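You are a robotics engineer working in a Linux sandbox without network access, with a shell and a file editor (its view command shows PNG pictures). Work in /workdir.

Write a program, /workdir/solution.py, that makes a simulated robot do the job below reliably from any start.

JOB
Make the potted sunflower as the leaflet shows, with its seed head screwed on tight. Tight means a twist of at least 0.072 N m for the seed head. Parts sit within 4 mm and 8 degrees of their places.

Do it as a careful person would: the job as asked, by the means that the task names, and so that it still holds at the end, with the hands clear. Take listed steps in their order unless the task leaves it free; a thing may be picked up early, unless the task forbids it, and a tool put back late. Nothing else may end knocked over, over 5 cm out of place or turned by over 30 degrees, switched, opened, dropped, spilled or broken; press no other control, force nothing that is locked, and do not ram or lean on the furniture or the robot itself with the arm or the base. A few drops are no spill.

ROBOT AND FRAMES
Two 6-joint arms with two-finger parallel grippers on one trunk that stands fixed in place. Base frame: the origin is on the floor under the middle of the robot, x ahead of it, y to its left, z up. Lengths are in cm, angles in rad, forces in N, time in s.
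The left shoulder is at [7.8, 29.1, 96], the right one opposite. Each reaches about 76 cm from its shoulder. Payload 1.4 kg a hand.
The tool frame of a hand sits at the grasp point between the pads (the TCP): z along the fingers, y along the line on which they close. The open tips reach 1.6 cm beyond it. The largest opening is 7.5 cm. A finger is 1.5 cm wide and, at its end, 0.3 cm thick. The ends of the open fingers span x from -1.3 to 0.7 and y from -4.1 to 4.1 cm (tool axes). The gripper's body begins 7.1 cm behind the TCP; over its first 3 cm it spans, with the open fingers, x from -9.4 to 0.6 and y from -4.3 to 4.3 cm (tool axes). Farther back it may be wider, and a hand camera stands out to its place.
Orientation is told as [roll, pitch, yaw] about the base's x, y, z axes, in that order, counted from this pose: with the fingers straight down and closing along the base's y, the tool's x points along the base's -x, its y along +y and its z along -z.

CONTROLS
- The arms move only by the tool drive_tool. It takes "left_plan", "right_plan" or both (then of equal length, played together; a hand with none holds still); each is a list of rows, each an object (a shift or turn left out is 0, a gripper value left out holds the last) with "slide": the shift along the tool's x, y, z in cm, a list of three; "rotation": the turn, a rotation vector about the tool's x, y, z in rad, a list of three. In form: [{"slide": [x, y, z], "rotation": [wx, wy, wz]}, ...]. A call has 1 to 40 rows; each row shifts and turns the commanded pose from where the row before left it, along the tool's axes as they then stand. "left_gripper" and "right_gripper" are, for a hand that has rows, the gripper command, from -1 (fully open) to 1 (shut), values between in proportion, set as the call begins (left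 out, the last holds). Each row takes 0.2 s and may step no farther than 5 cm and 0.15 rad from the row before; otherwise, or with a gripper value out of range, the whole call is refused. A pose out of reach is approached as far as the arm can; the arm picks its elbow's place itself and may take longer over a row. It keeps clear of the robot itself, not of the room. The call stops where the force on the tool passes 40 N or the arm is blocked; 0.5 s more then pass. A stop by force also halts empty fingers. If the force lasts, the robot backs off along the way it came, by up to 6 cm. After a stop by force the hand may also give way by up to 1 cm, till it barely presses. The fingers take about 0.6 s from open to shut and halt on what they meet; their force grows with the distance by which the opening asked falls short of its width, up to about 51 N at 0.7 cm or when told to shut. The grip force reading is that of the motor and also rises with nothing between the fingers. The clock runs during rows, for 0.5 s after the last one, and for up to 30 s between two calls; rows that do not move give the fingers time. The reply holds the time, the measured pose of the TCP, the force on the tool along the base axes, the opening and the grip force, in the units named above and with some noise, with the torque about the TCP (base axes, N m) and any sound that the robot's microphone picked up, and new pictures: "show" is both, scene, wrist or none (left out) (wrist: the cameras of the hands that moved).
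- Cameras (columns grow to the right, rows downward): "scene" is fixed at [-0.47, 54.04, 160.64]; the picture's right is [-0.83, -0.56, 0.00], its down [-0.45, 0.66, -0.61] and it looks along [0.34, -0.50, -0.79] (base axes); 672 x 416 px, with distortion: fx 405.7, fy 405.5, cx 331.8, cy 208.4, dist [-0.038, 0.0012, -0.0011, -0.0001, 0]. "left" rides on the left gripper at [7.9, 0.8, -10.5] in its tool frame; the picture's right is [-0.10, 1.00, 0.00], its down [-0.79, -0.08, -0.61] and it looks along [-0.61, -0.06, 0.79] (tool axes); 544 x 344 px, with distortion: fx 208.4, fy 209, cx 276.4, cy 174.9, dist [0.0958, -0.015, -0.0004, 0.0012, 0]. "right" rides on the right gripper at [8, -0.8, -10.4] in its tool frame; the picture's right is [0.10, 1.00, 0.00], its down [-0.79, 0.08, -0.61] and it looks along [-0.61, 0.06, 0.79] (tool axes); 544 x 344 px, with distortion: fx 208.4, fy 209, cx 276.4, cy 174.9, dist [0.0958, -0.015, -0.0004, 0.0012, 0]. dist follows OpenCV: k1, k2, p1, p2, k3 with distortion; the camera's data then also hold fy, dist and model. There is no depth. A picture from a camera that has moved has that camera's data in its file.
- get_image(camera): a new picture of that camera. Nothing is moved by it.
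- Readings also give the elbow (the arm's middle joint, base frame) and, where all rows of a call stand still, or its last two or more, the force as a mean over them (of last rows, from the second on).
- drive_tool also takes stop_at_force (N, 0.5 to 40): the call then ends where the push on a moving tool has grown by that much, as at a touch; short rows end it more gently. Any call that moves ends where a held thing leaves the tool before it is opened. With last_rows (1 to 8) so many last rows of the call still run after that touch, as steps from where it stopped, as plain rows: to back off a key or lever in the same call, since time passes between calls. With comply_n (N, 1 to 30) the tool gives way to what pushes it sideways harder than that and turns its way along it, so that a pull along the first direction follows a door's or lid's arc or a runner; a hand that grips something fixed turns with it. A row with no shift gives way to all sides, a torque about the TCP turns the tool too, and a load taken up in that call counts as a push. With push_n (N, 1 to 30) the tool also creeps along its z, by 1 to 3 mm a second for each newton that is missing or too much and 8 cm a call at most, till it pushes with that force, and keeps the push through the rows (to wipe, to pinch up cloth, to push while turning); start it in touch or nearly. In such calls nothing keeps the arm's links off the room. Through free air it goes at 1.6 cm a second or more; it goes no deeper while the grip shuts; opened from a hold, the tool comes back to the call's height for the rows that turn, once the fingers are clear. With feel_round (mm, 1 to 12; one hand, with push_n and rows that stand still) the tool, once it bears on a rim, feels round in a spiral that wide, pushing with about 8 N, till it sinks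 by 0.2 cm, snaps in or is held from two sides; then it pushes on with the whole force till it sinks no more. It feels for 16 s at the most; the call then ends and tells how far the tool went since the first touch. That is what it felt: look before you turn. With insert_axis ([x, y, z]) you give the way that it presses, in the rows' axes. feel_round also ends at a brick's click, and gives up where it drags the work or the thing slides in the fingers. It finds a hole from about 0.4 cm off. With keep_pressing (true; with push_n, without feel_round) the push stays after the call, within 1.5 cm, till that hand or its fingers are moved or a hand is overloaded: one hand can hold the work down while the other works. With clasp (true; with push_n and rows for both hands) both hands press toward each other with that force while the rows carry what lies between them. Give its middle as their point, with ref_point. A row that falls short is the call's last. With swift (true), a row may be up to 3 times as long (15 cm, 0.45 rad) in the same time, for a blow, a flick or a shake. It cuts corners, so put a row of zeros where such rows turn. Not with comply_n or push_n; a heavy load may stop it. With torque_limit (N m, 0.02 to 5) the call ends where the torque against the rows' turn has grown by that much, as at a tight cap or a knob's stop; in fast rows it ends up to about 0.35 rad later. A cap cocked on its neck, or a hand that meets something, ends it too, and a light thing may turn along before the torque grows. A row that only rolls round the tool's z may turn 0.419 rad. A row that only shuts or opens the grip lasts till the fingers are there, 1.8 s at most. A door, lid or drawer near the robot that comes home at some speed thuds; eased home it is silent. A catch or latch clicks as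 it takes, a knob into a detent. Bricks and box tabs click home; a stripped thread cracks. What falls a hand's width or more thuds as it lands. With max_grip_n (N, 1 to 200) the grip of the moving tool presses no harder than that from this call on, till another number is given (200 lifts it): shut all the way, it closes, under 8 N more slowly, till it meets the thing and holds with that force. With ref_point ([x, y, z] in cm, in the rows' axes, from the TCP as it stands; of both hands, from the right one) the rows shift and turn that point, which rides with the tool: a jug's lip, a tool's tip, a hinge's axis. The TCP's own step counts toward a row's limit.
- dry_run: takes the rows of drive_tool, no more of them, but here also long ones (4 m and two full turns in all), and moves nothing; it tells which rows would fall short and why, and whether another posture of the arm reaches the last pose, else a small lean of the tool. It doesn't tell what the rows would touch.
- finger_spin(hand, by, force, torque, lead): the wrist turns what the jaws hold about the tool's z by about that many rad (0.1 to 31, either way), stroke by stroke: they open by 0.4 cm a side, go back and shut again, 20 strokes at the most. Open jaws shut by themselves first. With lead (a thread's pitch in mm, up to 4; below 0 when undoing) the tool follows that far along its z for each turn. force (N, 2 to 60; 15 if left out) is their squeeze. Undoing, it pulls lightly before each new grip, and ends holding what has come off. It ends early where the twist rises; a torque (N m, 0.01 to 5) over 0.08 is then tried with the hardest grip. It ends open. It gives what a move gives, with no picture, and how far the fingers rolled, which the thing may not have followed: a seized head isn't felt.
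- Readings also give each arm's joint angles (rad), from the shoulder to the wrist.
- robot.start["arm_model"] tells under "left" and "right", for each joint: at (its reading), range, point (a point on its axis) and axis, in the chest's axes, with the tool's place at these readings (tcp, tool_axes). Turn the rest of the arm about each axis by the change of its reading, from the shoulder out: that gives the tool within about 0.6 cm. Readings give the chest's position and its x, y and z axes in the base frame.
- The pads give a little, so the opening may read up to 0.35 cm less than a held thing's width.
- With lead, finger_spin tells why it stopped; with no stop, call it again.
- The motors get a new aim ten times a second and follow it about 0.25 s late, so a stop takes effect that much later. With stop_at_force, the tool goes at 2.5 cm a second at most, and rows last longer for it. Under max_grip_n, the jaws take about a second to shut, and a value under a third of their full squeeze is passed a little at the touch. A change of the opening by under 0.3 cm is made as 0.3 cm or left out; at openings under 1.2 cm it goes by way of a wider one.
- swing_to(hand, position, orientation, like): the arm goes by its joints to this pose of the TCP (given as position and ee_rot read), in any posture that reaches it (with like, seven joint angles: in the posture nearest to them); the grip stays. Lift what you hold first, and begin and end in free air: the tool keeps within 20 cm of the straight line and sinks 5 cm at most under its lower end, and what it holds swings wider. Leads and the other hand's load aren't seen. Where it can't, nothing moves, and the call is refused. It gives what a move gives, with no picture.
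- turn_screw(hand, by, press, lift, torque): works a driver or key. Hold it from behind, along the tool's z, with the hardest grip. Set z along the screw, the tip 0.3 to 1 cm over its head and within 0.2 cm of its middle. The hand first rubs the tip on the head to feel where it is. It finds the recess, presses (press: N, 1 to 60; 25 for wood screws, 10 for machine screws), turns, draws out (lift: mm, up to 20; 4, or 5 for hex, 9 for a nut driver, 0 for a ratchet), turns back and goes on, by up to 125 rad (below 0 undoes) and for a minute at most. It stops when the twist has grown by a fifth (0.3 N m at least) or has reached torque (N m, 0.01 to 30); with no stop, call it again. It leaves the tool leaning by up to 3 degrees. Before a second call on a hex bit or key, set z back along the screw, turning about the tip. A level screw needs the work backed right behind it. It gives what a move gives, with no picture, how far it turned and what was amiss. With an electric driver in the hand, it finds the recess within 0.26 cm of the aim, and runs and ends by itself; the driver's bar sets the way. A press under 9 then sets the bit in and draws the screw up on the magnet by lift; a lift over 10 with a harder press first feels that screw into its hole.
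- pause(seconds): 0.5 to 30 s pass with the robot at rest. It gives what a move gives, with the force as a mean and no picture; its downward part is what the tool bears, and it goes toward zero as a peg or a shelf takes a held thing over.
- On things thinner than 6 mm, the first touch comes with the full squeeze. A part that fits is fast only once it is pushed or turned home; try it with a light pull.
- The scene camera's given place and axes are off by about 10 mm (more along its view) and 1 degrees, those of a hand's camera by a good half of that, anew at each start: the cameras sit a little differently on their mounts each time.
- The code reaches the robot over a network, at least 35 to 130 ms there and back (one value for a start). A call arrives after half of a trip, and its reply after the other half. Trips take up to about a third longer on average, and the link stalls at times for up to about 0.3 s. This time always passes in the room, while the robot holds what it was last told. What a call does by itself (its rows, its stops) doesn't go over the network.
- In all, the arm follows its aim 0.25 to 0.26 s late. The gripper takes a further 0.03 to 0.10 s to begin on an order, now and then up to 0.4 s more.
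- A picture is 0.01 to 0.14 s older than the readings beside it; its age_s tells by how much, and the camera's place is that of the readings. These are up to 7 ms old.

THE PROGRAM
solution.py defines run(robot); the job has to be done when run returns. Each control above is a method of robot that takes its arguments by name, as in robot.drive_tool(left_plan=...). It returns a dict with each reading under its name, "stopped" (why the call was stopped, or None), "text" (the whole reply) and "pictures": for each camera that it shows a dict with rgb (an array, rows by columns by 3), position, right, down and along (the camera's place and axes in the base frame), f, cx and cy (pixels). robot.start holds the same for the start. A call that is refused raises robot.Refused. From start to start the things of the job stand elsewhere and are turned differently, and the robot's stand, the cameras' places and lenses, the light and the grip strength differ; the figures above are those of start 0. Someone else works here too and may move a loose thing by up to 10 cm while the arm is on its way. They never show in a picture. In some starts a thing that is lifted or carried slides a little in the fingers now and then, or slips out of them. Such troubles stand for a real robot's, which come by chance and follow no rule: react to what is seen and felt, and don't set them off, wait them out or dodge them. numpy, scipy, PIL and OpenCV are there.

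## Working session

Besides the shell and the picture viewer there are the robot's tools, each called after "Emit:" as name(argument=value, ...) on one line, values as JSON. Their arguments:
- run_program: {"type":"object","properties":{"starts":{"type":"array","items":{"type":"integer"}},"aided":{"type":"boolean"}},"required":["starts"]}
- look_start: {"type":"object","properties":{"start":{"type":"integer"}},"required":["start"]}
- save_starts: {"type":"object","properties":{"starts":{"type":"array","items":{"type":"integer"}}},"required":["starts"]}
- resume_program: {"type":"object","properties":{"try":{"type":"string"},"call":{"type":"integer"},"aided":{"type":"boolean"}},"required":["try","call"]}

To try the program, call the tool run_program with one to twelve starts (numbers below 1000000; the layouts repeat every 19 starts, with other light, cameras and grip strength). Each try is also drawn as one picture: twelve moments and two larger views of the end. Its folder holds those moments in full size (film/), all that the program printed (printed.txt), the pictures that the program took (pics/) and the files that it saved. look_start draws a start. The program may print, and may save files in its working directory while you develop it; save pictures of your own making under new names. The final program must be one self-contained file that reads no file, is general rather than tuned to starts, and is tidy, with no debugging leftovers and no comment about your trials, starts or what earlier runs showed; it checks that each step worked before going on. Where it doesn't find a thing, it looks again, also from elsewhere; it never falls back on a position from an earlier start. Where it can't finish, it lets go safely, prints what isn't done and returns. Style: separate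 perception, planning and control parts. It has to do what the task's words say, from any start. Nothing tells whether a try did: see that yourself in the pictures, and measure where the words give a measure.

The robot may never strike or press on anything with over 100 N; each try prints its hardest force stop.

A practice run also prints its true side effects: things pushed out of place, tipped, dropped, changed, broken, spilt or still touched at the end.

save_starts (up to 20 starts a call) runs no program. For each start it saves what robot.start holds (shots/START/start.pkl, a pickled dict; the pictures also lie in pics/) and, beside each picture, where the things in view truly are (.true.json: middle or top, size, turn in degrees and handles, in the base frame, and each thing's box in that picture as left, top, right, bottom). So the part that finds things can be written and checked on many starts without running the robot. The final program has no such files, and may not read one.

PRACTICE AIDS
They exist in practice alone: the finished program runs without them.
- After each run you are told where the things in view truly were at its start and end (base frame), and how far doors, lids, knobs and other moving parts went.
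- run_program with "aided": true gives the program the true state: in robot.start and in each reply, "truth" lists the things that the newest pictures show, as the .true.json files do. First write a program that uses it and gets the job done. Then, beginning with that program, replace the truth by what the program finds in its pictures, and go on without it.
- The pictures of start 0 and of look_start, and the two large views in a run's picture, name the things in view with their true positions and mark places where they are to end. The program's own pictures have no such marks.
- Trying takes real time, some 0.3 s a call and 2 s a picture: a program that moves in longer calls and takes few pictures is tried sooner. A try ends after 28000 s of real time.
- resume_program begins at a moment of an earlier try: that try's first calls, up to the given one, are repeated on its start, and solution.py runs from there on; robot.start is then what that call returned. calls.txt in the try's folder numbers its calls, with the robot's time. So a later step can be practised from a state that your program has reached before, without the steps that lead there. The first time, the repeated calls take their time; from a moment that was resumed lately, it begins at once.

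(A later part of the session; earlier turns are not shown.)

```bash
cd /workdir/dev; cat p3_vision.py p4_scene.py
```

```text
# ============================================================================= perception

# hue (degrees), saturation and brightness ranges after white balance
COLOURS = {
    "terracotta": ((4, 23), (0.27, 0.8), (0.14, 2)),
    "brown": ((0, 27), (0.17, 0.5), (0.02, 0.58)),
    "orange": ((18, 31.5), (0.63, 2), (0.15, 2)),
    "wood": ((28.5, 41), (0.3, 0.6), (0.2, 2)),
    "yellow": ((36, 52), (0.6, 2), (0.15, 2)),
    "green": ((105, 170), (0.3, 2), (0.08, 2)),
    "dark": ((-90, 400), (-1, 0.22), (-1, 0.52)),
}


def camera_frame(picture):
    axes = np.transpose([picture["right"], picture["down"], picture["along"]])
    return frame(turn(turn_vector(axes)), picture["position"])


class View:
    """A hand camera's picture with its lens and the joint readings it was taken at."""

    def __init__(self, picture, arm):
        self.arm, self.q, self.opening = arm, arm.q.copy(), arm.opening
        self.focal = np.array([picture["f"], picture.get("fy", picture["f"])])
        self.centre = np.array([picture["cx"], picture["cy"]])
        self.distortion = np.array(picture.get("dist", np.zeros(5)), float)
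        rgb = np.asarray(picture["rgb"], np.float32) / 255
        top = rgb.max(-1)
        grey = rgb[(top - rgb.min(-1) < 0.2 * top) & (top > 0.1) & (top < 0.95)].mean(0)
        self.rgb = cv2.GaussianBlur(rgb * (grey[1] / grey), (0, 0), 0.6)
        self.hidden = np.zeros(top.shape, np.uint8)
        self.shares = {}

    @property
    def camera(self):
        return self.arm.camera_at(self.q)

    def share(self, colour):
        """How well each pixel has this colour, from 0 to 1."""
        if colour not in self.shares:
            hsv = cv2.cvtColor(cv2.GaussianBlur(self.rgb, (0, 0), 0.6), cv2.COLOR_RGB2HSV)
            hsv[..., 0] = (hsv[..., 0] + 30) % 360 - 30
            low, high = np.float32(COLOURS[colour]).T
            inside = np.minimum(hsv - low, high - hsv) / np.float32([3, 0.08, 0.06])
            share = np.clip(inside.min(-1) + 0.5, 0, 1)
            if colour == "brown":  # the seed head's grooves are part of it
                share = cv2.morphologyEx(share, cv2.MORPH_CLOSE, cv2.getStructuringElement(cv2.MORPH_ELLIPSE, (7, 7)))
            self.shares[colour] = share
        return self.shares[colour]

    def pixels(self, points):
        """Where points in the camera's frame show."""
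        flat = points[..., :2] / np.maximum(points[..., 2:], 0.2)
        k1, k2, p1, p2, k3 = self.distortion
        x, y = np.moveaxis(np.clip(flat, -2, 2), -1, 0)
        rr = np.minimum(x * x + y * y, 3.0)
        skew = np.stack([2 * p1 * x * y + p2 * (rr + 2 * x * x), p1 * (rr + 2 * y * y) + 2 * p2 * x * y], -1)
        return (flat * (1 + rr * (k1 + rr * (k2 + rr * k3)))[..., None] + skew) * self.focal + self.centre

    def pixels_of(self, points):
        """Where points in the base frame show."""
        return self.pixels(apply(inverse(self.camera), points))

    def prominence(self, point):
        """How large a thing at this point would show; 0 where it is hidden or out of the picture."""
        local = apply(inverse(self.camera), point + 2 * np.vstack([np.eye(3), -np.eye(3)]))
        shows = (self.sample(self.hidden, self.pixels(local), 255) < 128) & (local[:, 2] > 1)
        return np.mean(shows / length(local))

    @staticmethod
    def sample(image, pixels, outside=0.0):
        spots = np.float32(pixels).reshape(len(pixels), -1, 2)
        values = cv2.remap(image, spots, None, cv2.INTER_LINEAR, borderValue=(outside,) * 3)
        return values.reshape(pixels.shape[:-1] + image.shape[2:])

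    def rims(self, placement, pieces, spacing=2.5):
        """For each convex piece: points round its outline, their pixels and outward normals."""
        rims = []
        for piece in pieces:
            local = apply(placement, piece)
            if local[:, 2].min() < 0.5:
                continue
            flat = local[:, :2] / local[:, 2:] * self.focal
            order = cv2.convexHull(np.float32(flat), returnPoints=False)[:, 0]
            order = np.r_[order, order[0]]
            sides = np.diff(flat[order], axis=0)
            along = np.r_[0, np.cumsum(length(sides))]
            at = np.linspace(0, along[-1], int(np.clip(along[-1] / spacing, 8, 250)) + 1)
            at = (at[1:] + at[:-1]) / 2
            points = np.transpose([np.interp(at, along, axis) for axis in piece[order].T])
            normals = unit(sides[np.searchsorted(along, at) - 1]) @ [[0, -1], [1, 0]]
            rims.append((points, self.pixels(apply(placement, points)), normals))
        return rims

    def cover(self, placement, rims):
        """For each pixel, one over the distance of the nearest piece that covers it; else 0."""
        image = np.zeros(self.hidden.shape, np.float32)
        nearness = [1 / length(apply(placement, points.mean(0))) for points, _, _ in rims]
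        for k in np.argsort(nearness):
            cv2.fillPoly(image, [np.int32(np.clip(rims[k][1], -9999, 9999) * 8)], nearness[k], shift=3)
        return image

    def hide(self, placement, pieces):
        cover = cv2.dilate(self.cover(placement, self.rims(placement, pieces)), np.ones((5, 5), np.uint8))
        self.hidden = self.hidden | np.uint8(255 * (cover > 0))

    def outline(self, placement, pieces):
        """Points, pixels and normals along the pieces' joint outline, and what the pieces cover."""
        rims = self.rims(placement, pieces)
        cover = self.cover(placement, rims)
        if not rims:
            return np.zeros((0, 3)), np.zeros((0, 2)), np.zeros((0, 2)), cover
        points, pixels, normals = map(np.vstack, zip(*rims))
        covered = self.sample(np.sign(cover), pixels + 2.5 * normals, 1.0)
        free = (covered < 0.25) & (self.sample(self.hidden, pixels, 255) < 64)
        return points[free], pixels[free], normals[free], cover

    def edges(self, pixels, normals, reach, colour, kind):
        """How far along each normal the best edge of this kind lies, and how clear it is."""
        steps = np.arange(-reach - 2.5, reach + 2.6, 0.5)
        spots = pixels[:, None] + steps[:, None] * normals[:, None]
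        rgb, share = self.sample(self.rgb, spots), self.sample(self.share(colour), spots)
        blocked = self.sample(self.hidden, spots, 255) > 128
        change, within, beyond = rgb[:, 3:-7] - rgb[:, 7:-3], share[:, :-10], share[:, 10:]
        if (colour, kind) == ("brown", "outline"):  # dark on dark: a small change counts for more
            change *= np.sqrt(np.maximum(0.35 / (rgb[:, 5:-5].max(-1, keepdims=True) + 0.02), 1))
        strength, match = {
            "outline": (length(change), within * (1 - beyond)),
            "lighter": (np.maximum(change.sum(-1), 0) / 1.7, within),
            "darker": (np.maximum(-change.sum(-1), 0) / 1.7, np.maximum(within, beyond)),
            "any": (length(change), 1 - within),
        }[kind]
        steps, match = steps[5:-5], match * ~(blocked[:, :-10] | blocked[:, 10:])
        before, middle, after = strength[:, :-2], strength[:, 1:-1], strength[:, 2:]
        score = np.minimum(middle, 0.15) * match[:, 1:-1] * ((middle >= before) & (middle > after))
        best = np.arange(len(pixels)), np.argmax(score / (1 + (steps[1:-1] / reach) ** 2), axis=1)
        bend = np.maximum(2 * middle[best] - before[best] - after[best], 1e-6)
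        offsets = steps[1:-1][best[1]] + np.clip(0.25 * (after[best] - before[best]) / bend, -0.3, 0.3)
        return offsets, np.clip(score[best] / 0.04 - 0.3, 0, 1)


@dataclass
class Contour:
    """An edge to look for: the joint outline of convex pieces."""
    pieces: list
    colour: str
    kind: str = "outline"
    worth: float = 12.0  # as how many independent half-pixel readings it counts; under 10 it is a minor edge


def match_edges(sightings, placed, reach):
    """For each contour of each thing: the points that nothing hides, and the edges found near them."""
    outlines = [[view.outline(placement, contour.pieces) for contour in contours]
                for (view, contours), placement in zip(sightings, placed)]
    for index, ((view, contours), placement) in enumerate(zip(sightings, placed)):
        others = [outlines[k][0][3] for k, (same, _) in enumerate(sightings) if same is view and k != index]
        screen = cv2.dilate(np.max(others, 0), np.ones((3, 3), np.uint8)) if others else 0 * outlines[index][0][3]
        for contour, (points, pixels, normals, _) in zip(contours, outlines[index]):
            if len(points):
                local = apply(placement, points)
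                free = view.sample(screen, pixels) * (length(local) + 0.3) < 1
                offsets, clear = view.edges(pixels, normals, reach, contour.colour, contour.kind)
                slopes = np.sum((view.pixels(local[:, None] + 1e-4 * np.eye(3)) - pixels[:, None])
                                * normals[:, None], -1) / 1e-4
                yield index, contour, points[free], slopes[free], offsets[free], clear[free]


def fit_contours(sightings, placements, covariance, reaches, start=0.0):
    """Finds the x that lays contours on the pictures' edges, with a prior about zero.

    sightings are (view, contours) pairs, whose first contour is the thing's solid body, and
    placements(x) gives each thing's pose in its camera.  Gives x, its covariance and, for each
    sighting, how well each visible point of its major contours lies on an edge.
    """
    x, prior = start + np.zeros(len(covariance)), np.linalg.inv(covariance)
    for reach in reaches:
        placed = placements(x)
        changes = np.array([placements(x + 1e-5 * step) - placed for step in np.eye(len(x))]) / 1e-5
        rows = [np.zeros((0, len(x) + 4))]
        for index, contour, points, slopes, offsets, clear in match_edges(sightings, placed, reach):
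            moves = changes[:, index, :3] @ np.c_[points, np.ones(len(points))].T
            weight = 4 * clear * contour.worth / max(len(clear), 2 * contour.worth)
            owner = np.full(len(clear), index if contour.worth >= 10 else -1)
            rows.append(np.c_[offsets, weight, clear, owner, np.sum(moves * slopes.T, 1).T])
        rows = np.vstack(rows)
        (offsets, weight, clear, owner), slopes, step = rows[:, :4].T, rows[:, 4:], np.zeros(len(x))
        for _ in range(2):
            weighted = slopes.T * weight / (1 + ((slopes @ step - offsets) / max(0.7, reach / 3)) ** 2)
            covariance = np.linalg.inv(weighted @ slopes + prior)
            step = covariance @ (weighted @ offsets - prior @ x)
        x = x + step
    matched = clear * (np.abs(slopes @ step - offsets) < 1.3)
    return x, covariance, [matched[owner == index] for index in range(len(sightings))]
TABLE = 75.0
BOARD_HALVES, BOARD_THICKNESS = np.array([13.44, 9.44]), 0.8
POT_HEIGHT, SOIL_HEIGHT = 8.8, 8.4
STEM_FLANGE, STEM_SHOULDER, STEM_LENGTH = 8.5, 14.5, 19.6
SURE, LIKELY = 0.55, 0.4  # shares of a thing's outline that must match: to find it, and to follow it


@dataclass(eq=False)
class Kind:
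    """What a thing looks like, in its own frame: z up from the middle of its underside."""
    name: str
    contours: list
    repeats: int          # how often its look repeats round z; 0 if it is round
    levels: tuple         # heights over the table at which its colour is looked for
    radius: float = 0.0   # of the hub
    height: float = 0.0   # of the hub
    grip: float = 0.0     # height at which the fingertips belong

    @property
    def pieces(self):
        return self.contours[0].pieces


def hub_part(name, colour, radius, height, bore, grip, count, strand, *stations):
    body = [lathed((radius, 0), (radius, height))] + petals(count, strand, *stations)
    contours = [Contour(body, colour), Contour([lathed((radius, height))], colour, "lighter", 8),
                Contour([lathed((bore, height))], colour, "darker", 4)]
    return Kind(name, contours, count, (1.4,), radius, height, grip)


BOARD = Kind("board", [Contour([box(*np.outer(BOARD_HALVES, (-1, 1)), (0, BOARD_THICKNESS))], "wood", worth=20)],
             2, (BOARD_THICKNESS,))
POT = Kind("pot", [Contour([lathed((4.27, 0), (5.3, 6.7)), lathed((5.62, 6.7), (5.72, POT_HEIGHT))],
                           "terracotta")], 0, (3, 6))
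STEM = Kind("stem", [Contour([lathed((0.785, 3), (0.785, STEM_FLANGE)),
                              lathed((0.86, STEM_FLANGE - 0.15), (0.86, STEM_FLANGE)),
                              lathed((0.545, STEM_FLANGE), (0.545, STEM_SHOULDER))], "green"),
                     Contour([lathed((0.26, STEM_SHOULDER), (0.26, STEM_LENGTH))], "green", "any", 4),
                     Contour([box((-0.56, 0.56), (-0.56, 0.56), (0, 2.9))], "green", worth=8)],
            0, (5, 7, 9, 11, 13), 0.545, STEM_SHOULDER, 9.0)
POT_HOLE = Kind("hole", [Contour([box((-0.8, 0.8), (-0.8, 0.8), (SOIL_HEIGHT,))], "brown", "darker", 10),
                         POT.contours[0]], 4, ())
STEM_FOOT = Kind("foot", [Contour(STEM.contours[2].pieces, "green")], 4, ())
FALLEN = frame(turn([0, np.pi / 2, 0]), [-7.0, 0.0, 0.8])  # a stem that lies along x
FALLEN_STEM = Kind("fallen stem", [Contour([apply(FALLEN, piece) for piece in STEM.pieces], "green")], 1, (1.2,))
LEAVES = hub_part("leaf pair", "green", 1.08, 1.83, 0.62, 0.75, 2, 0.22, (1.3, 0.3, 0.3), (2.3, 1.25, 0.33),
                  (3.8, 1.45, 0.6), (5.6, 1.0, 1.22), (7.05, 0, 2.0))
CALYX = hub_part("calyx", "green", 1.21, 1.2, 0.34, 0.6, 6, 0.25, (1.3, 0.14, 0.25), (1.7, 0.31, 0.3),
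                 (2.15, 0.34, 0.36), (2.6, 0.26, 0.47), (2.92, 0, 0.6))
LARGE_RING = hub_part("large petal ring", "yellow", 1.32, 1.5, 0.34, 0.86, 12, 0.27, (1.5, 0.2, 0.25),
                      (2.8, 0.5, 0.3), (3.9, 0.6, 0.6), (5.0, 0.48, 0.97), (5.98, 0, 1.42))
SMALL_RING = hub_part("small petal ring", "orange", 1.31, 1.5, 0.33, 0.86, 10, 0.25, (1.5, 0.11, 0.25),
                      (2.2, 0.44, 0.4), (3.05, 0.54, 0.68), (3.84, 0.37, 1.08), (4.33, 0, 1.42))
SEED_HEAD = Kind("seed head", [Contour([lathed((1.87, 0), (2.02, 0.3), (2.02, 0.95), (1.75, 1.5),
                                               (1.0, 1.8), (0.3, 1.9))], "brown")], 0, (1.4,), 2.0, 1.2, 0.3)


def nudged(pose, x):
    """Poses shifted by x[:3] and turned by x[3:] about their own origins, along the base axes."""
    moved = pose.copy()
    moved[..., :3, :3] = turn(x[..., 3:]) @ pose[..., :3, :3]
    moved[..., :3, 3] += x[..., :3]
    return moved


def doubt(shift, lift, tilt, yaw):
    """The covariance of a pose from its standard errors."""
    return np.diag(np.square([shift, shift, lift, tilt, tilt, yaw]))


def lever(offset):
    """How a small shift and turn at one point show at another that is fixed to it at this offset."""
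    return np.block([[np.eye(3), np.cross(np.eye(3), offset).T], [np.zeros((3, 3)), np.eye(3)]])


def matched_share(outlines):
    points = np.concatenate(outlines)
    return points.sum() / max(len(points), 25)


@dataclass
class Sighting:
    """Where a thing was seen, how surely, and for each picture how well its outline's points matched."""
    pose: np.ndarray
    covariance: np.ndarray
    outlines: list = ()

    @property
    def support(self):
        return matched_share(self.outlines)

    @property
    def point(self):
        return self.pose[:3, 3]

    @property
    def axis(self):
        return self.pose[:3, 2]

    @property
    def tilt(self):
        return angle_between(self.axis, UP)


def measure_together(things, cameras, reaches, riders=()):
    """Fits the poses of things and cameras to pictures.

    things is {kind: rough Sighting} and cameras {view: covariance of its pose}.  riders are pairs
    of a thing and the thing or view that carries it, carriers first; its covariance is then about its carrier.
    Gives the new Sightings and {view: its camera's pose}.
    """
    keys, count = [*things, *cameras], len(things)
    starts = [thing.pose for thing in things.values()] + [view.camera for view in cameras]
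    links = np.eye(6 * len(keys)).reshape(len(keys), 6, -1)
    for rider, carrier in [map(keys.index, pair) for pair in riders]:
        links[rider] += lever((starts[rider] - starts[carrier])[:3, 3]) @ links[carrier]
    links = np.vstack(links)
    prior = links @ block_diag(*[thing.covariance for thing in things.values()], *cameras.values()) @ links.T

    def poses_for(x):
        return nudged(np.array(starts), x.reshape(-1, 6))

    def placements(x):
        poses = poses_for(x)
        return (inverse(poses[count:])[:, None] @ poses[:count]).reshape(-1, 4, 4)

    x, covariance, matched = fit_contours([(view, kind.contours) for view in cameras for kind in things],
                                          placements, prior, reaches)
    poses, found = poses_for(x), {}
    for k, kind in enumerate(things):
        part = slice(6 * k, 6 * k + 6)
        found[kind] = Sighting(poses[k], covariance[part, part], matched[k::count])
    return found, dict(zip(cameras, poses[count:]))


def measure(kind, views, guess, covariance, reaches=(8, 5, 3, 2)):
    """Fits one thing's pose to pictures, of which the first is taken as it reads."""
    cameras = {view: doubt(0.15, 0.1, 0.003, 0.003) * (1e-4 if view is views[0] else 1) for view in views}
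    return measure_together({kind: Sighting(guess, covariance)}, cameras, reaches)[0][kind]


def candidates(kind, views, count, cell=0.3):
    """The likeliest upright poses of a thing, from a map of its colour over the table."""
    xs, ys = np.arange(10, 78, cell), np.arange(-62, 62, cell)
    evidence = 0
    for height in kind.levels:
        points = np.stack(np.meshgrid(xs, ys, TABLE + height), -1)[:, :, 0]
        votes, weights = 0, 1e-6
        for view in views:
            local = apply(inverse(view.camera), points)
            pixels = view.pixels(local)
            weight = (view.sample(view.hidden, pixels, 255) < 128) * (local[..., 2] > 3) / length(local) ** 3
            votes = votes + weight * view.sample(view.share(kind.contours[0].colour), pixels)
            weights = weights + weight
        evidence = evidence + np.float32(votes / weights) / len(kind.levels)
    half = int((max(length(piece[:, :2]).max() for piece in kind.pieces) + 2) / cell)
    yaws = np.arange(0, 2 * np.pi / kind.repeats, 0.11) if kind.repeats else [0.0]
    scores = []
    for yaw in yaws:
        inside = np.zeros((2 * half + 1,) * 2, np.uint8)
        for piece in kind.pieces:
            corners = np.int32(np.round(apply(upright(0.0, yaw), piece)[:, :2] / cell + half))
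            cv2.fillConvexPoly(inside, cv2.convexHull(corners), 1)
        gap = cv2.distanceTransform(1 - inside, cv2.DIST_L2, 3) * cell
        border = (gap > 0.3) & (gap < 2)
        scores.append(cv2.filter2D(evidence, -1, np.float32(inside / inside.sum() - border / border.sum())))
    best, score = np.argmax(scores, 0), np.max(scores, 0)
    poses = []
    while len(poses) < count and score.max() > 0.12:
        row, column = np.unravel_index(np.argmax(score), score.shape)
        poses.append(upright([xs[column], ys[row], TABLE], yaws[best[row, column]]))
        cv2.circle(score, (int(column), int(row)), half + 3, 0.0, -1)
    return poses


def search(kind, views, possible):
    """Looks for a loose thing wherever possible(point) holds; gives its best Sighting, or None."""
    standing, lying = doubt(1, 0.15, 0.01, 0.01), doubt(1, 0.5, 0.2, 0.1)
    on_board = upright(BOARD_THICKNESS * UP)
    looks = {POT: [(POT, [np.eye(4)], standing)],
             STEM: [(STEM, [on_board], standing), (FALLEN_STEM, [shifted(FALLEN, 0.4 * UP)], lying)]}
    over_edge = [frame(turn(0.3 * level(heading)), 0.5 * UP) for heading in np.arange(4) * np.pi / 2]
    found = []
    for look, postures, covariance in looks.get(kind, [(kind, [on_board, np.eye(4), *over_edge], lying)]):
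        for pose in [pose for pose in candidates(look, views, 7) if possible(pose[:3, 3])][:4]:
            near = sorted(views, key=lambda view: -view.prominence(pose[:3, 3] + UP * np.mean(look.levels)))[:4]
            for posture in postures:
                guess = pose @ posture if kind is STEM else shifted(posture @ upright(0.0, yaw_of(pose)), pose[:3, 3])
                found.append(measure(kind, near, guess, covariance, (12, 8, 5, 3, 2)))
                if not 0.15 < found[-1].support < 0.78:
                    break
    print("search", kind.name, [(s.point.round(1).tolist(), round(float(s.tilt), 2), round(float(s.support), 2)) for s in sorted(found, key=lambda s: -s.support)[:3]])  # dbg
    found = [sighting for sighting in found if sighting.support > (SURE if kind in looks else 0.62)]
    return max(found, key=lambda sighting: sighting.support, default=None)


def calibrate_fingers(arm, views):
    """Finds where the camera really sits from the outline of the fingers in its pictures; tells if that is sure."""
    given = inverse(arm.given_mount)
    shifts = np.stack(np.meshgrid(*[np.arange(-2.4, 2.5, 0.2)] * 3), -1).reshape(-1, 3)
    score = 0
    for view in views:
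        view.hidden[:] = 0
        view.hide(given, [PALM])
        points, _, normals, _ = view.outline(given, fingers(view.opening))
        pixels, margin = view.pixels(apply(given, points[::3]) + shifts[:, None]), 3 * normals[::3]
        dark = view.share("dark")
        score = score + np.mean(view.sample(dark, pixels - margin) * (1 - view.sample(dark, pixels + margin)), 1)
    guess = shifted(given, shifts[np.argmax(score)])
    for view in views:
        view.hidden[:] = 0
        view.hide(guess, [PALM])
    sightings = [(view, [Contour(fingers(view.opening), "dark")]) for view in views]
    x, _, matched = fit_contours(sightings, lambda x: np.array([nudged(guess, x)] * len(views)),
                                 doubt(0.5, 0.5, 0.008, 0.008), (5, 3, 2, 2))
    print("fingers", inverse(guess)[:3, 3], inverse(nudged(guess, x))[:3, 3], np.array([m.mean() for m in matched]))  # dbg
    arm.grip = nudged(guess, x)
    set_errors(arm, ARM_ERRORS[0])
    for view in views:
        view.hidden[:] = 0
        view.hide(arm.grip, fingers(view.opening) + [PALM])
    return max(points.mean() for points, view in zip(matched, views) if view.opening > 3) > LIKELY


# what an arm's joint offsets, camera mount and stand are off by: the usual values and their spread
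ARM_ERRORS = np.array([[0, 0.008, 0.006, 0, 0, 0, 0.15, 0, -0.35, 0, -0.007, 0, 0.1, 0, -0.2, 0, -0.022],
                       [0.006, 0.009, 0.006, 0.045, 0.03, 0.05, 0.12, 0.05, 0.12, 0.003, 0.006, 0.003,
                        0.2, 0.1, 0.06, 0.0015, 0.006]])


def set_errors(arm, errors):
    """The readings hide part of the wrist's offset by a shift of the whole arm."""
    shift = errors[12:15] + [22 * errors[3], 8 * errors[4] - 3 * errors[5], 0]
    arm.errors, arm.offsets, arm.mount = errors, errors[:6], nudged(inverse(arm.grip), errors[6:12])
    arm.stand = shifted(turned_about(np.eye(4), arm.base, turn([*errors[15:], 0])), shift)


def calibrate_arms(arms, views):
    """Finds the arms' errors that make all pictures agree on the two boards and the pot.

    Gives the boards' poses, or None if they and the pot were not clearly seen.
    """
    poses = candidates(BOARD, views, 2) + candidates(POT, views, 1)
    if len(poses) < 3:
        return None
    kinds, (usual, spread) = (BOARD, BOARD, POT), ARM_ERRORS
    joints = [np.array([view.q for view in views if view.arm is arm]) for arm in arms]
    views = [view for arm in arms for view in views if view.arm is arm]

    def unpack(x):
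        for arm, part in zip(arms, x[9:].reshape(2, -1)):
            set_errors(arm, usual + part)
        return np.array([nudged(pose, np.r_[dx, dy, 0, 0, 0, yaw])
                         for pose, (dx, dy, yaw) in zip(poses, x[:9].reshape(3, 3))])

    def placements(x):
        things = unpack(x)
        cameras = np.vstack([arm.camera_at(q) for arm, q in zip(arms, joints)])
        return (inverse(cameras)[:, None] @ things).reshape(-1, 4, 4)

    start = np.r_[np.zeros(9), np.concatenate([arm.errors - usual for arm in arms])]
    x, _, matched = fit_contours([(view, kind.contours) for view in views for kind in kinds], placements,
                                 np.diag(np.square([4, 4, 0.15] * 3 + [*spread] * 2)),
                                 (30, 22, 15, 10, 6, 4, 3, 2), start)
    things = unpack(x)
    return things[:2] if min(np.concatenate(matched[k::3]).mean() for k in range(3)) > 0.45 else None
```

```bash
cd /workdir/dev; cat p5_control.py
```

```text
# ================================================================================ control

FULL_OPENING = 7.5
DEAD_BAND = np.array([0.008, 0.018, 0.015, 0.012, 0.01, 0.01])    # friction lag of each joint
PLAY = np.array([0.0025, 0.0, 0.0, 0.0, 0.001, 0.001])             # half the slack of each gear
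SAG = np.array([0.0, 0.005, 0.0, 0.018, 0.018, 0.0]) / 30          # bend for each cm of lever
JOINT_MARGIN = np.array([0.05, 0.05, 0.25, 0.045, 0.05, 0.05])
SHOULDER, WRIST = 1, [3, 4]


class Slipped(Trouble):
    """What a hand held has left its fingers."""


class Arm:
    """One arm: its readings, its calibration and the aim that its motors were last given."""

    def __init__(self, start, name):
        self.name = name
        self.side = 1 if name == "left" else -1
        self.chain = Chain(start, name)
        self.base = self.chain.points[0]
        self.way = np.zeros(6)           # the way each joint was last driven
        self.read(start)
        self.aim = self.q.copy()
        self.bias = np.zeros(6)          # aim minus angle, friction aside
        self.stand = np.eye(4)           # where the arm truly stands, from where it should
        self.offsets = np.zeros(6)       # true joint angles minus their readings
        self.given_mount = inverse(self.chain.forward(self.q)) @ camera_frame(start["pictures"][name])
        self.mount = self.given_mount    # the camera, from the end of the chain
        self.grip = inverse(self.mount)  # the point between the pads, from the camera
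        self.drift = np.eye(4)           # what the other arm's pictures add to this one's place
        self.errors = None               # the calibration that these stem from
        self.held_width = None

    def read(self, reply):
        """Takes in a reply; the finely read tool pose sharpens the rounded joint angles."""
        q = np.array(reply[self.name + "_joint angles"])[Chain.JOINTS]
        axes = Rotation.from_euler("xyz", reply[self.name + "_ee_rot"]).as_matrix() @ FINGERS_DOWN
        miss, jacobian = self.chain.linearised(q, frame(axes, reply[self.name + "_position"]))
        weight = np.array([100, 100, 100, 2000, 2000, 2000.0])
        system = np.vstack([jacobian * weight[:, None], 1000 * np.eye(6)])
        self.q = q + np.linalg.lstsq(system, np.r_[miss * weight, np.zeros(6)], rcond=None)[0] - self.way * PLAY
        self.opening = reply[self.name + "_grip_width"]
        self.force = np.array(reply.get(self.name + "_mean force", reply[self.name + "_ft_force"]))
        self.moment = np.array(reply[self.name + "_moment"])

    def unread_turn(self, q):
        """How far the joints stand beyond their readings: offsets, and the bend under the hand's weight."""
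        tool, points, axes = self.chain.links(q)
        levers = (tool @ [-4, 0, -9, 1])[..., None, :3] - points
        return self.offsets + SAG * np.sum(np.cross(UP, levers) * axes, -1)

    def camera_at(self, q):
        return self.drift @ self.stand @ self.chain.forward(q + self.unread_turn(q)) @ self.mount

    def pivots_at(self, q):
        return apply(self.stand, self.chain.links(q + self.offsets)[1])

    def levers(self, point):
        """How fast each joint moves a point that the hand carries."""
        return np.cross(self.chain.links(self.q + self.offsets)[2], point - self.pivots_at(self.q))

    def pose_at(self, q):
        return self.camera_at(q) @ self.grip

    @property
    def pose(self):
        return self.pose_at(self.q)

    def heading_to(self, point):
        return heading_of(np.asarray(point) - self.base)

    def solve(self, poses, seed=None):
        """Joint readings that put the fingers at these poses, and which poses are in reach."""
        goal = inverse(self.drift @ self.stand) @ poses @ inverse(self.mount @ self.grip)
        seed = self.q if seed is None else seed
        shift = self.unread_turn(seed)
        q, arrived = self.chain.solve(goal, seed + shift, self.chain.low + JOINT_MARGIN + shift,
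                                      self.chain.high - JOINT_MARGIN + shift)
        return q - self.unread_turn(q - shift), arrived

    def joints_for(self, poses):
        q, arrived = self.solve(poses)
        if not np.all(arrived):
            raise Trouble(f"a pose is out of the {self.name} arm's reach")
        return q

    def aims_for(self, path):
        """Motor aims that lead each joint by its friction lag along a path of joint angles."""
        aims, at, aim = [], self.q.copy(), self.aim.copy()
        for q in path:
            moves = np.abs(q - at) > np.where(np.sign(q - at) == self.way, 0.001, 0.003)
            reverses = moves & (np.sign(q - at) != self.way)
            self.way = np.where(moves, np.sign(q - at), self.way)
            if not aims and reverses.any():
                aims.append(np.where(reverses, at + 0.7 * self.way * DEAD_BAND + self.bias, aim))
            aim = np.where(moves, q + self.way * DEAD_BAND + self.bias, aim)
            at = np.where(moves, q, at)
            aims.append(aim)
        return aims

    def rows_for(self, aims):
        """drive_tool rows that take the motors' aim through these joint angles."""
        poses = self.chain.forward(np.array([self.aim, *aims]))
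        self.aim = np.array(aims[-1])
        return [{"slide": step[:3, 3].tolist(), "rotation": turn_vector(step[:3, :3]).tolist()}
                for step in inverse(poses[:-1]) @ poses[1:]]

    def within_row_limits(self, aims):
        """The same aims, with more put between those that lie too far apart for one row."""
        corners = np.array([self.aim, *aims])
        poses = self.chain.forward(corners)
        steps = inverse(poses[:-1]) @ poses[1:]
        size = np.maximum(length(steps[:, :3, 3]) / 4.6, length(turn_vector(steps[:, :3, :3])) / 0.14)
        return [a + (b - a) * k / (count + 1) for a, b, count in zip(corners, corners[1:], size.astype(int))
                for k in range(1, count + 2)]

    def learn_lag(self):
        """After a move through free air, what a joint falls short by is added to its next aim."""
        seen = self.aim - self.q - self.way * DEAD_BAND
        if np.abs(seen).max() > 0.055:
            self.aim = self.q + self.way * DEAD_BAND + self.bias
        else:
            gain = np.where(np.abs(seen - self.bias) > 0.012, 0.9, 0.4) * np.abs(self.way)
            self.bias = np.clip(self.bias + gain * (seen - self.bias), -0.03, 0.03)

    @property
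    def at_ease(self):
        """The aim at which friction holds every joint where it is."""
        return self.q + self.bias


class Body:
    """Sends the calls to the robot and keeps both arms up to date."""

    def __init__(self, robot):
        self.robot = robot
        self.left, self.right = Arm(robot.start, "left"), Arm(robot.start, "right")
        self.arms = (self.left, self.right)

    def other(self, arm):
        return self.right if arm is self.left else self.left

    def play(self, aims, rest=1, **options):
        """Plays lists of motor aims together, one row an aim; tells whether all rows were run."""
        aims = {arm: arm.within_row_limits(some) for arm, some in aims.items()}
        count = max(map(len, aims.values())) + rest
        aims = {arm: some + [some[-1]] * (count - len(some)) for arm, some in aims.items()}
        for first in range(0, count, 40):
            plans = {arm.name + "_plan": arm.rows_for(some[first:first + 40]) for arm, some in aims.items()}
            reply = self.robot.drive_tool(**plans, **options)
            for arm in self.arms:
                arm.read(reply)
            for arm in aims if reply["stopped"] else ():
                arm.aim = arm.q.copy()
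            for arm in self.arms:
                if arm.held_width is not None and (arm.opening < arm.held_width - 0.4
                                                   or "left the tool" in reply["text"]):
                    arm.held_width = None
                    raise Slipped(f"a part slipped out of the {arm.name} hand")
            if reply["stopped"] or "out of reach" in reply["text"]:
                return False
        return True

    def drive(self, paths, free=True, **options):
        """Follows paths of joint angles; a move through free air also teaches the joints' lag."""
        done = self.play({arm: arm.aims_for(path) for arm, path in paths.items()}, **options)
        if done and free:
            for arm in paths:
                arm.learn_lag()
        return done

    def travel(self, routes, speed=3.0):
        """Moves by the joints through waypoints of joint angles, easing in and out."""
        paths = {}
        for arm, route in routes.items():
            corners = np.array([arm.q, *route])
            dense = np.vstack([np.linspace(a, b, 20, endpoint=False) for a, b in zip(corners, corners[1:])]
                              + [corners[-1]])
            steps = inverse(arm.chain.forward(dense[:-1])) @ arm.chain.forward(dense[1:])
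            cost = np.maximum(length(steps[:, :3, 3]), 30 * length(turn_vector(steps[:, :3, :3])))
            along = np.r_[0, np.cumsum(cost + 1e-9)]
            count = int(np.ceil(1.5 * along[-1] / speed)) + 1
            share = np.arange(1, count + 1) / count
            share -= 0.6 * np.sin(2 * np.pi * share) / (2 * np.pi)
            paths[arm] = np.transpose([np.interp(share * along[-1], along, joint) for joint in dense.T])
        return self.drive(paths)

    def slide(self, arm, goal, speed=1.0, **options):
        """Moves the fingers in a straight line to goal."""
        return self.drive({arm: arm.joints_for(between(arm.pose, goal, speed))}, **options)

    def trim(self, arm, point, shift, within, tries=8):
        """Moves a point that the hand carries by a small level shift.

        Only the two wrist joints move.  They stick and slip, so each try backs them off, the way
        that lifts the point, and lets them run up to the mark again.
        """
        carried, goal = apply(inverse(arm.pose), point), point + shift
        lead, way, still = np.zeros(6), np.zeros(6), arm.at_ease
        way[WRIST] = -np.sign(arm.levers(point)[WRIST, 2] + 1e-9)
        for attempt in range(tries):
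            point = apply(arm.pose, carried)
            if length((goal - point)[:2]) < within * (1 + 0.12 * attempt):
                break
            levers, turns = arm.levers(point), np.zeros(6)
            turns[WRIST] = np.linalg.solve(levers[WRIST, :2].T, (goal - point)[:2])
            moves, mark = np.abs(turns) * length(levers) > 0.5 * within, arm.q + turns
            still[WRIST] = arm.at_ease[WRIST]
            self.play({arm: [np.where(moves, mark - way * (0.012 + DEAD_BAND) + arm.bias, still),
                             np.where(moves, mark + way * DEAD_BAND + arm.bias + lead, still)]})
            lead += 0.6 * moves * (mark - arm.q)
            arm.way = np.where(moves, way, arm.way)

    @staticmethod
    def dip_drift(arm, point):
        """How far a carried point drifts sideways for each cm that the shoulder lowers it."""
        lever = arm.levers(point)[SHOULDER]
        return -lever / lever[2] * [1, 1, 0]

    def dip(self, arm, point, depth):
        """Lowers a carried point by the shoulder alone, on an arc that the other joints' friction keeps exact."""
        shoulder = np.eye(6)[SHOULDER]
        turns = np.linspace(0, -depth / arm.levers(point)[SHOULDER, 2], int(abs(depth) / 0.35) + 2)
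        way, mark = np.sign(turns[-1]), arm.q[SHOULDER] + turns[-1]
        arm.way[SHOULDER] = way
        turns[1:] += way * DEAD_BAND[SHOULDER]
        self.play({arm: list(arm.at_ease + np.outer(turns, shoulder))})
        short = way * (mark - arm.q[SHOULDER])
        if short > 0.004:
            self.play({arm: [arm.aim + way * min(short, 0.014) * shoulder]})

    def ease(self, arm):
        """Takes back whatever the arm presses with."""
        self.play({arm: [arm.at_ease]})

    def feel_twist(self, arm, readings):
        """The mean torque about the vertical with which the work pushes back, in N m."""
        twists = [arm.moment[2]]
        while len(twists) < readings:
            self.play({arm: [arm.aim]}, rest=0)
            twists.append(arm.moment[2])
        return np.mean(twists)

    def set_opening(self, openings, squeeze=200):
        commands = {arm.name + "_gripper": float(np.clip(1 - 2 * opening / FULL_OPENING, -1, 1))
                    for arm, opening in openings.items()}
        for arm in openings:
            arm.held_width = None
        self.play({arm: [arm.aim] for arm in openings}, rest=3, max_grip_n=squeeze, **commands)

    def look(self, arm):
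        """A new picture, in which both hands are marked as hiding what lies behind them."""
        view = View(self.robot.get_image(camera=arm.name)["pictures"][arm.name], arm)
        view.hide(arm.grip, fingers(arm.opening) + [PALM])
        other = self.other(arm)
        view.hide(inverse(view.camera) @ other.pose, fingers(other.opening) + HAND_BODY)
        return view
```

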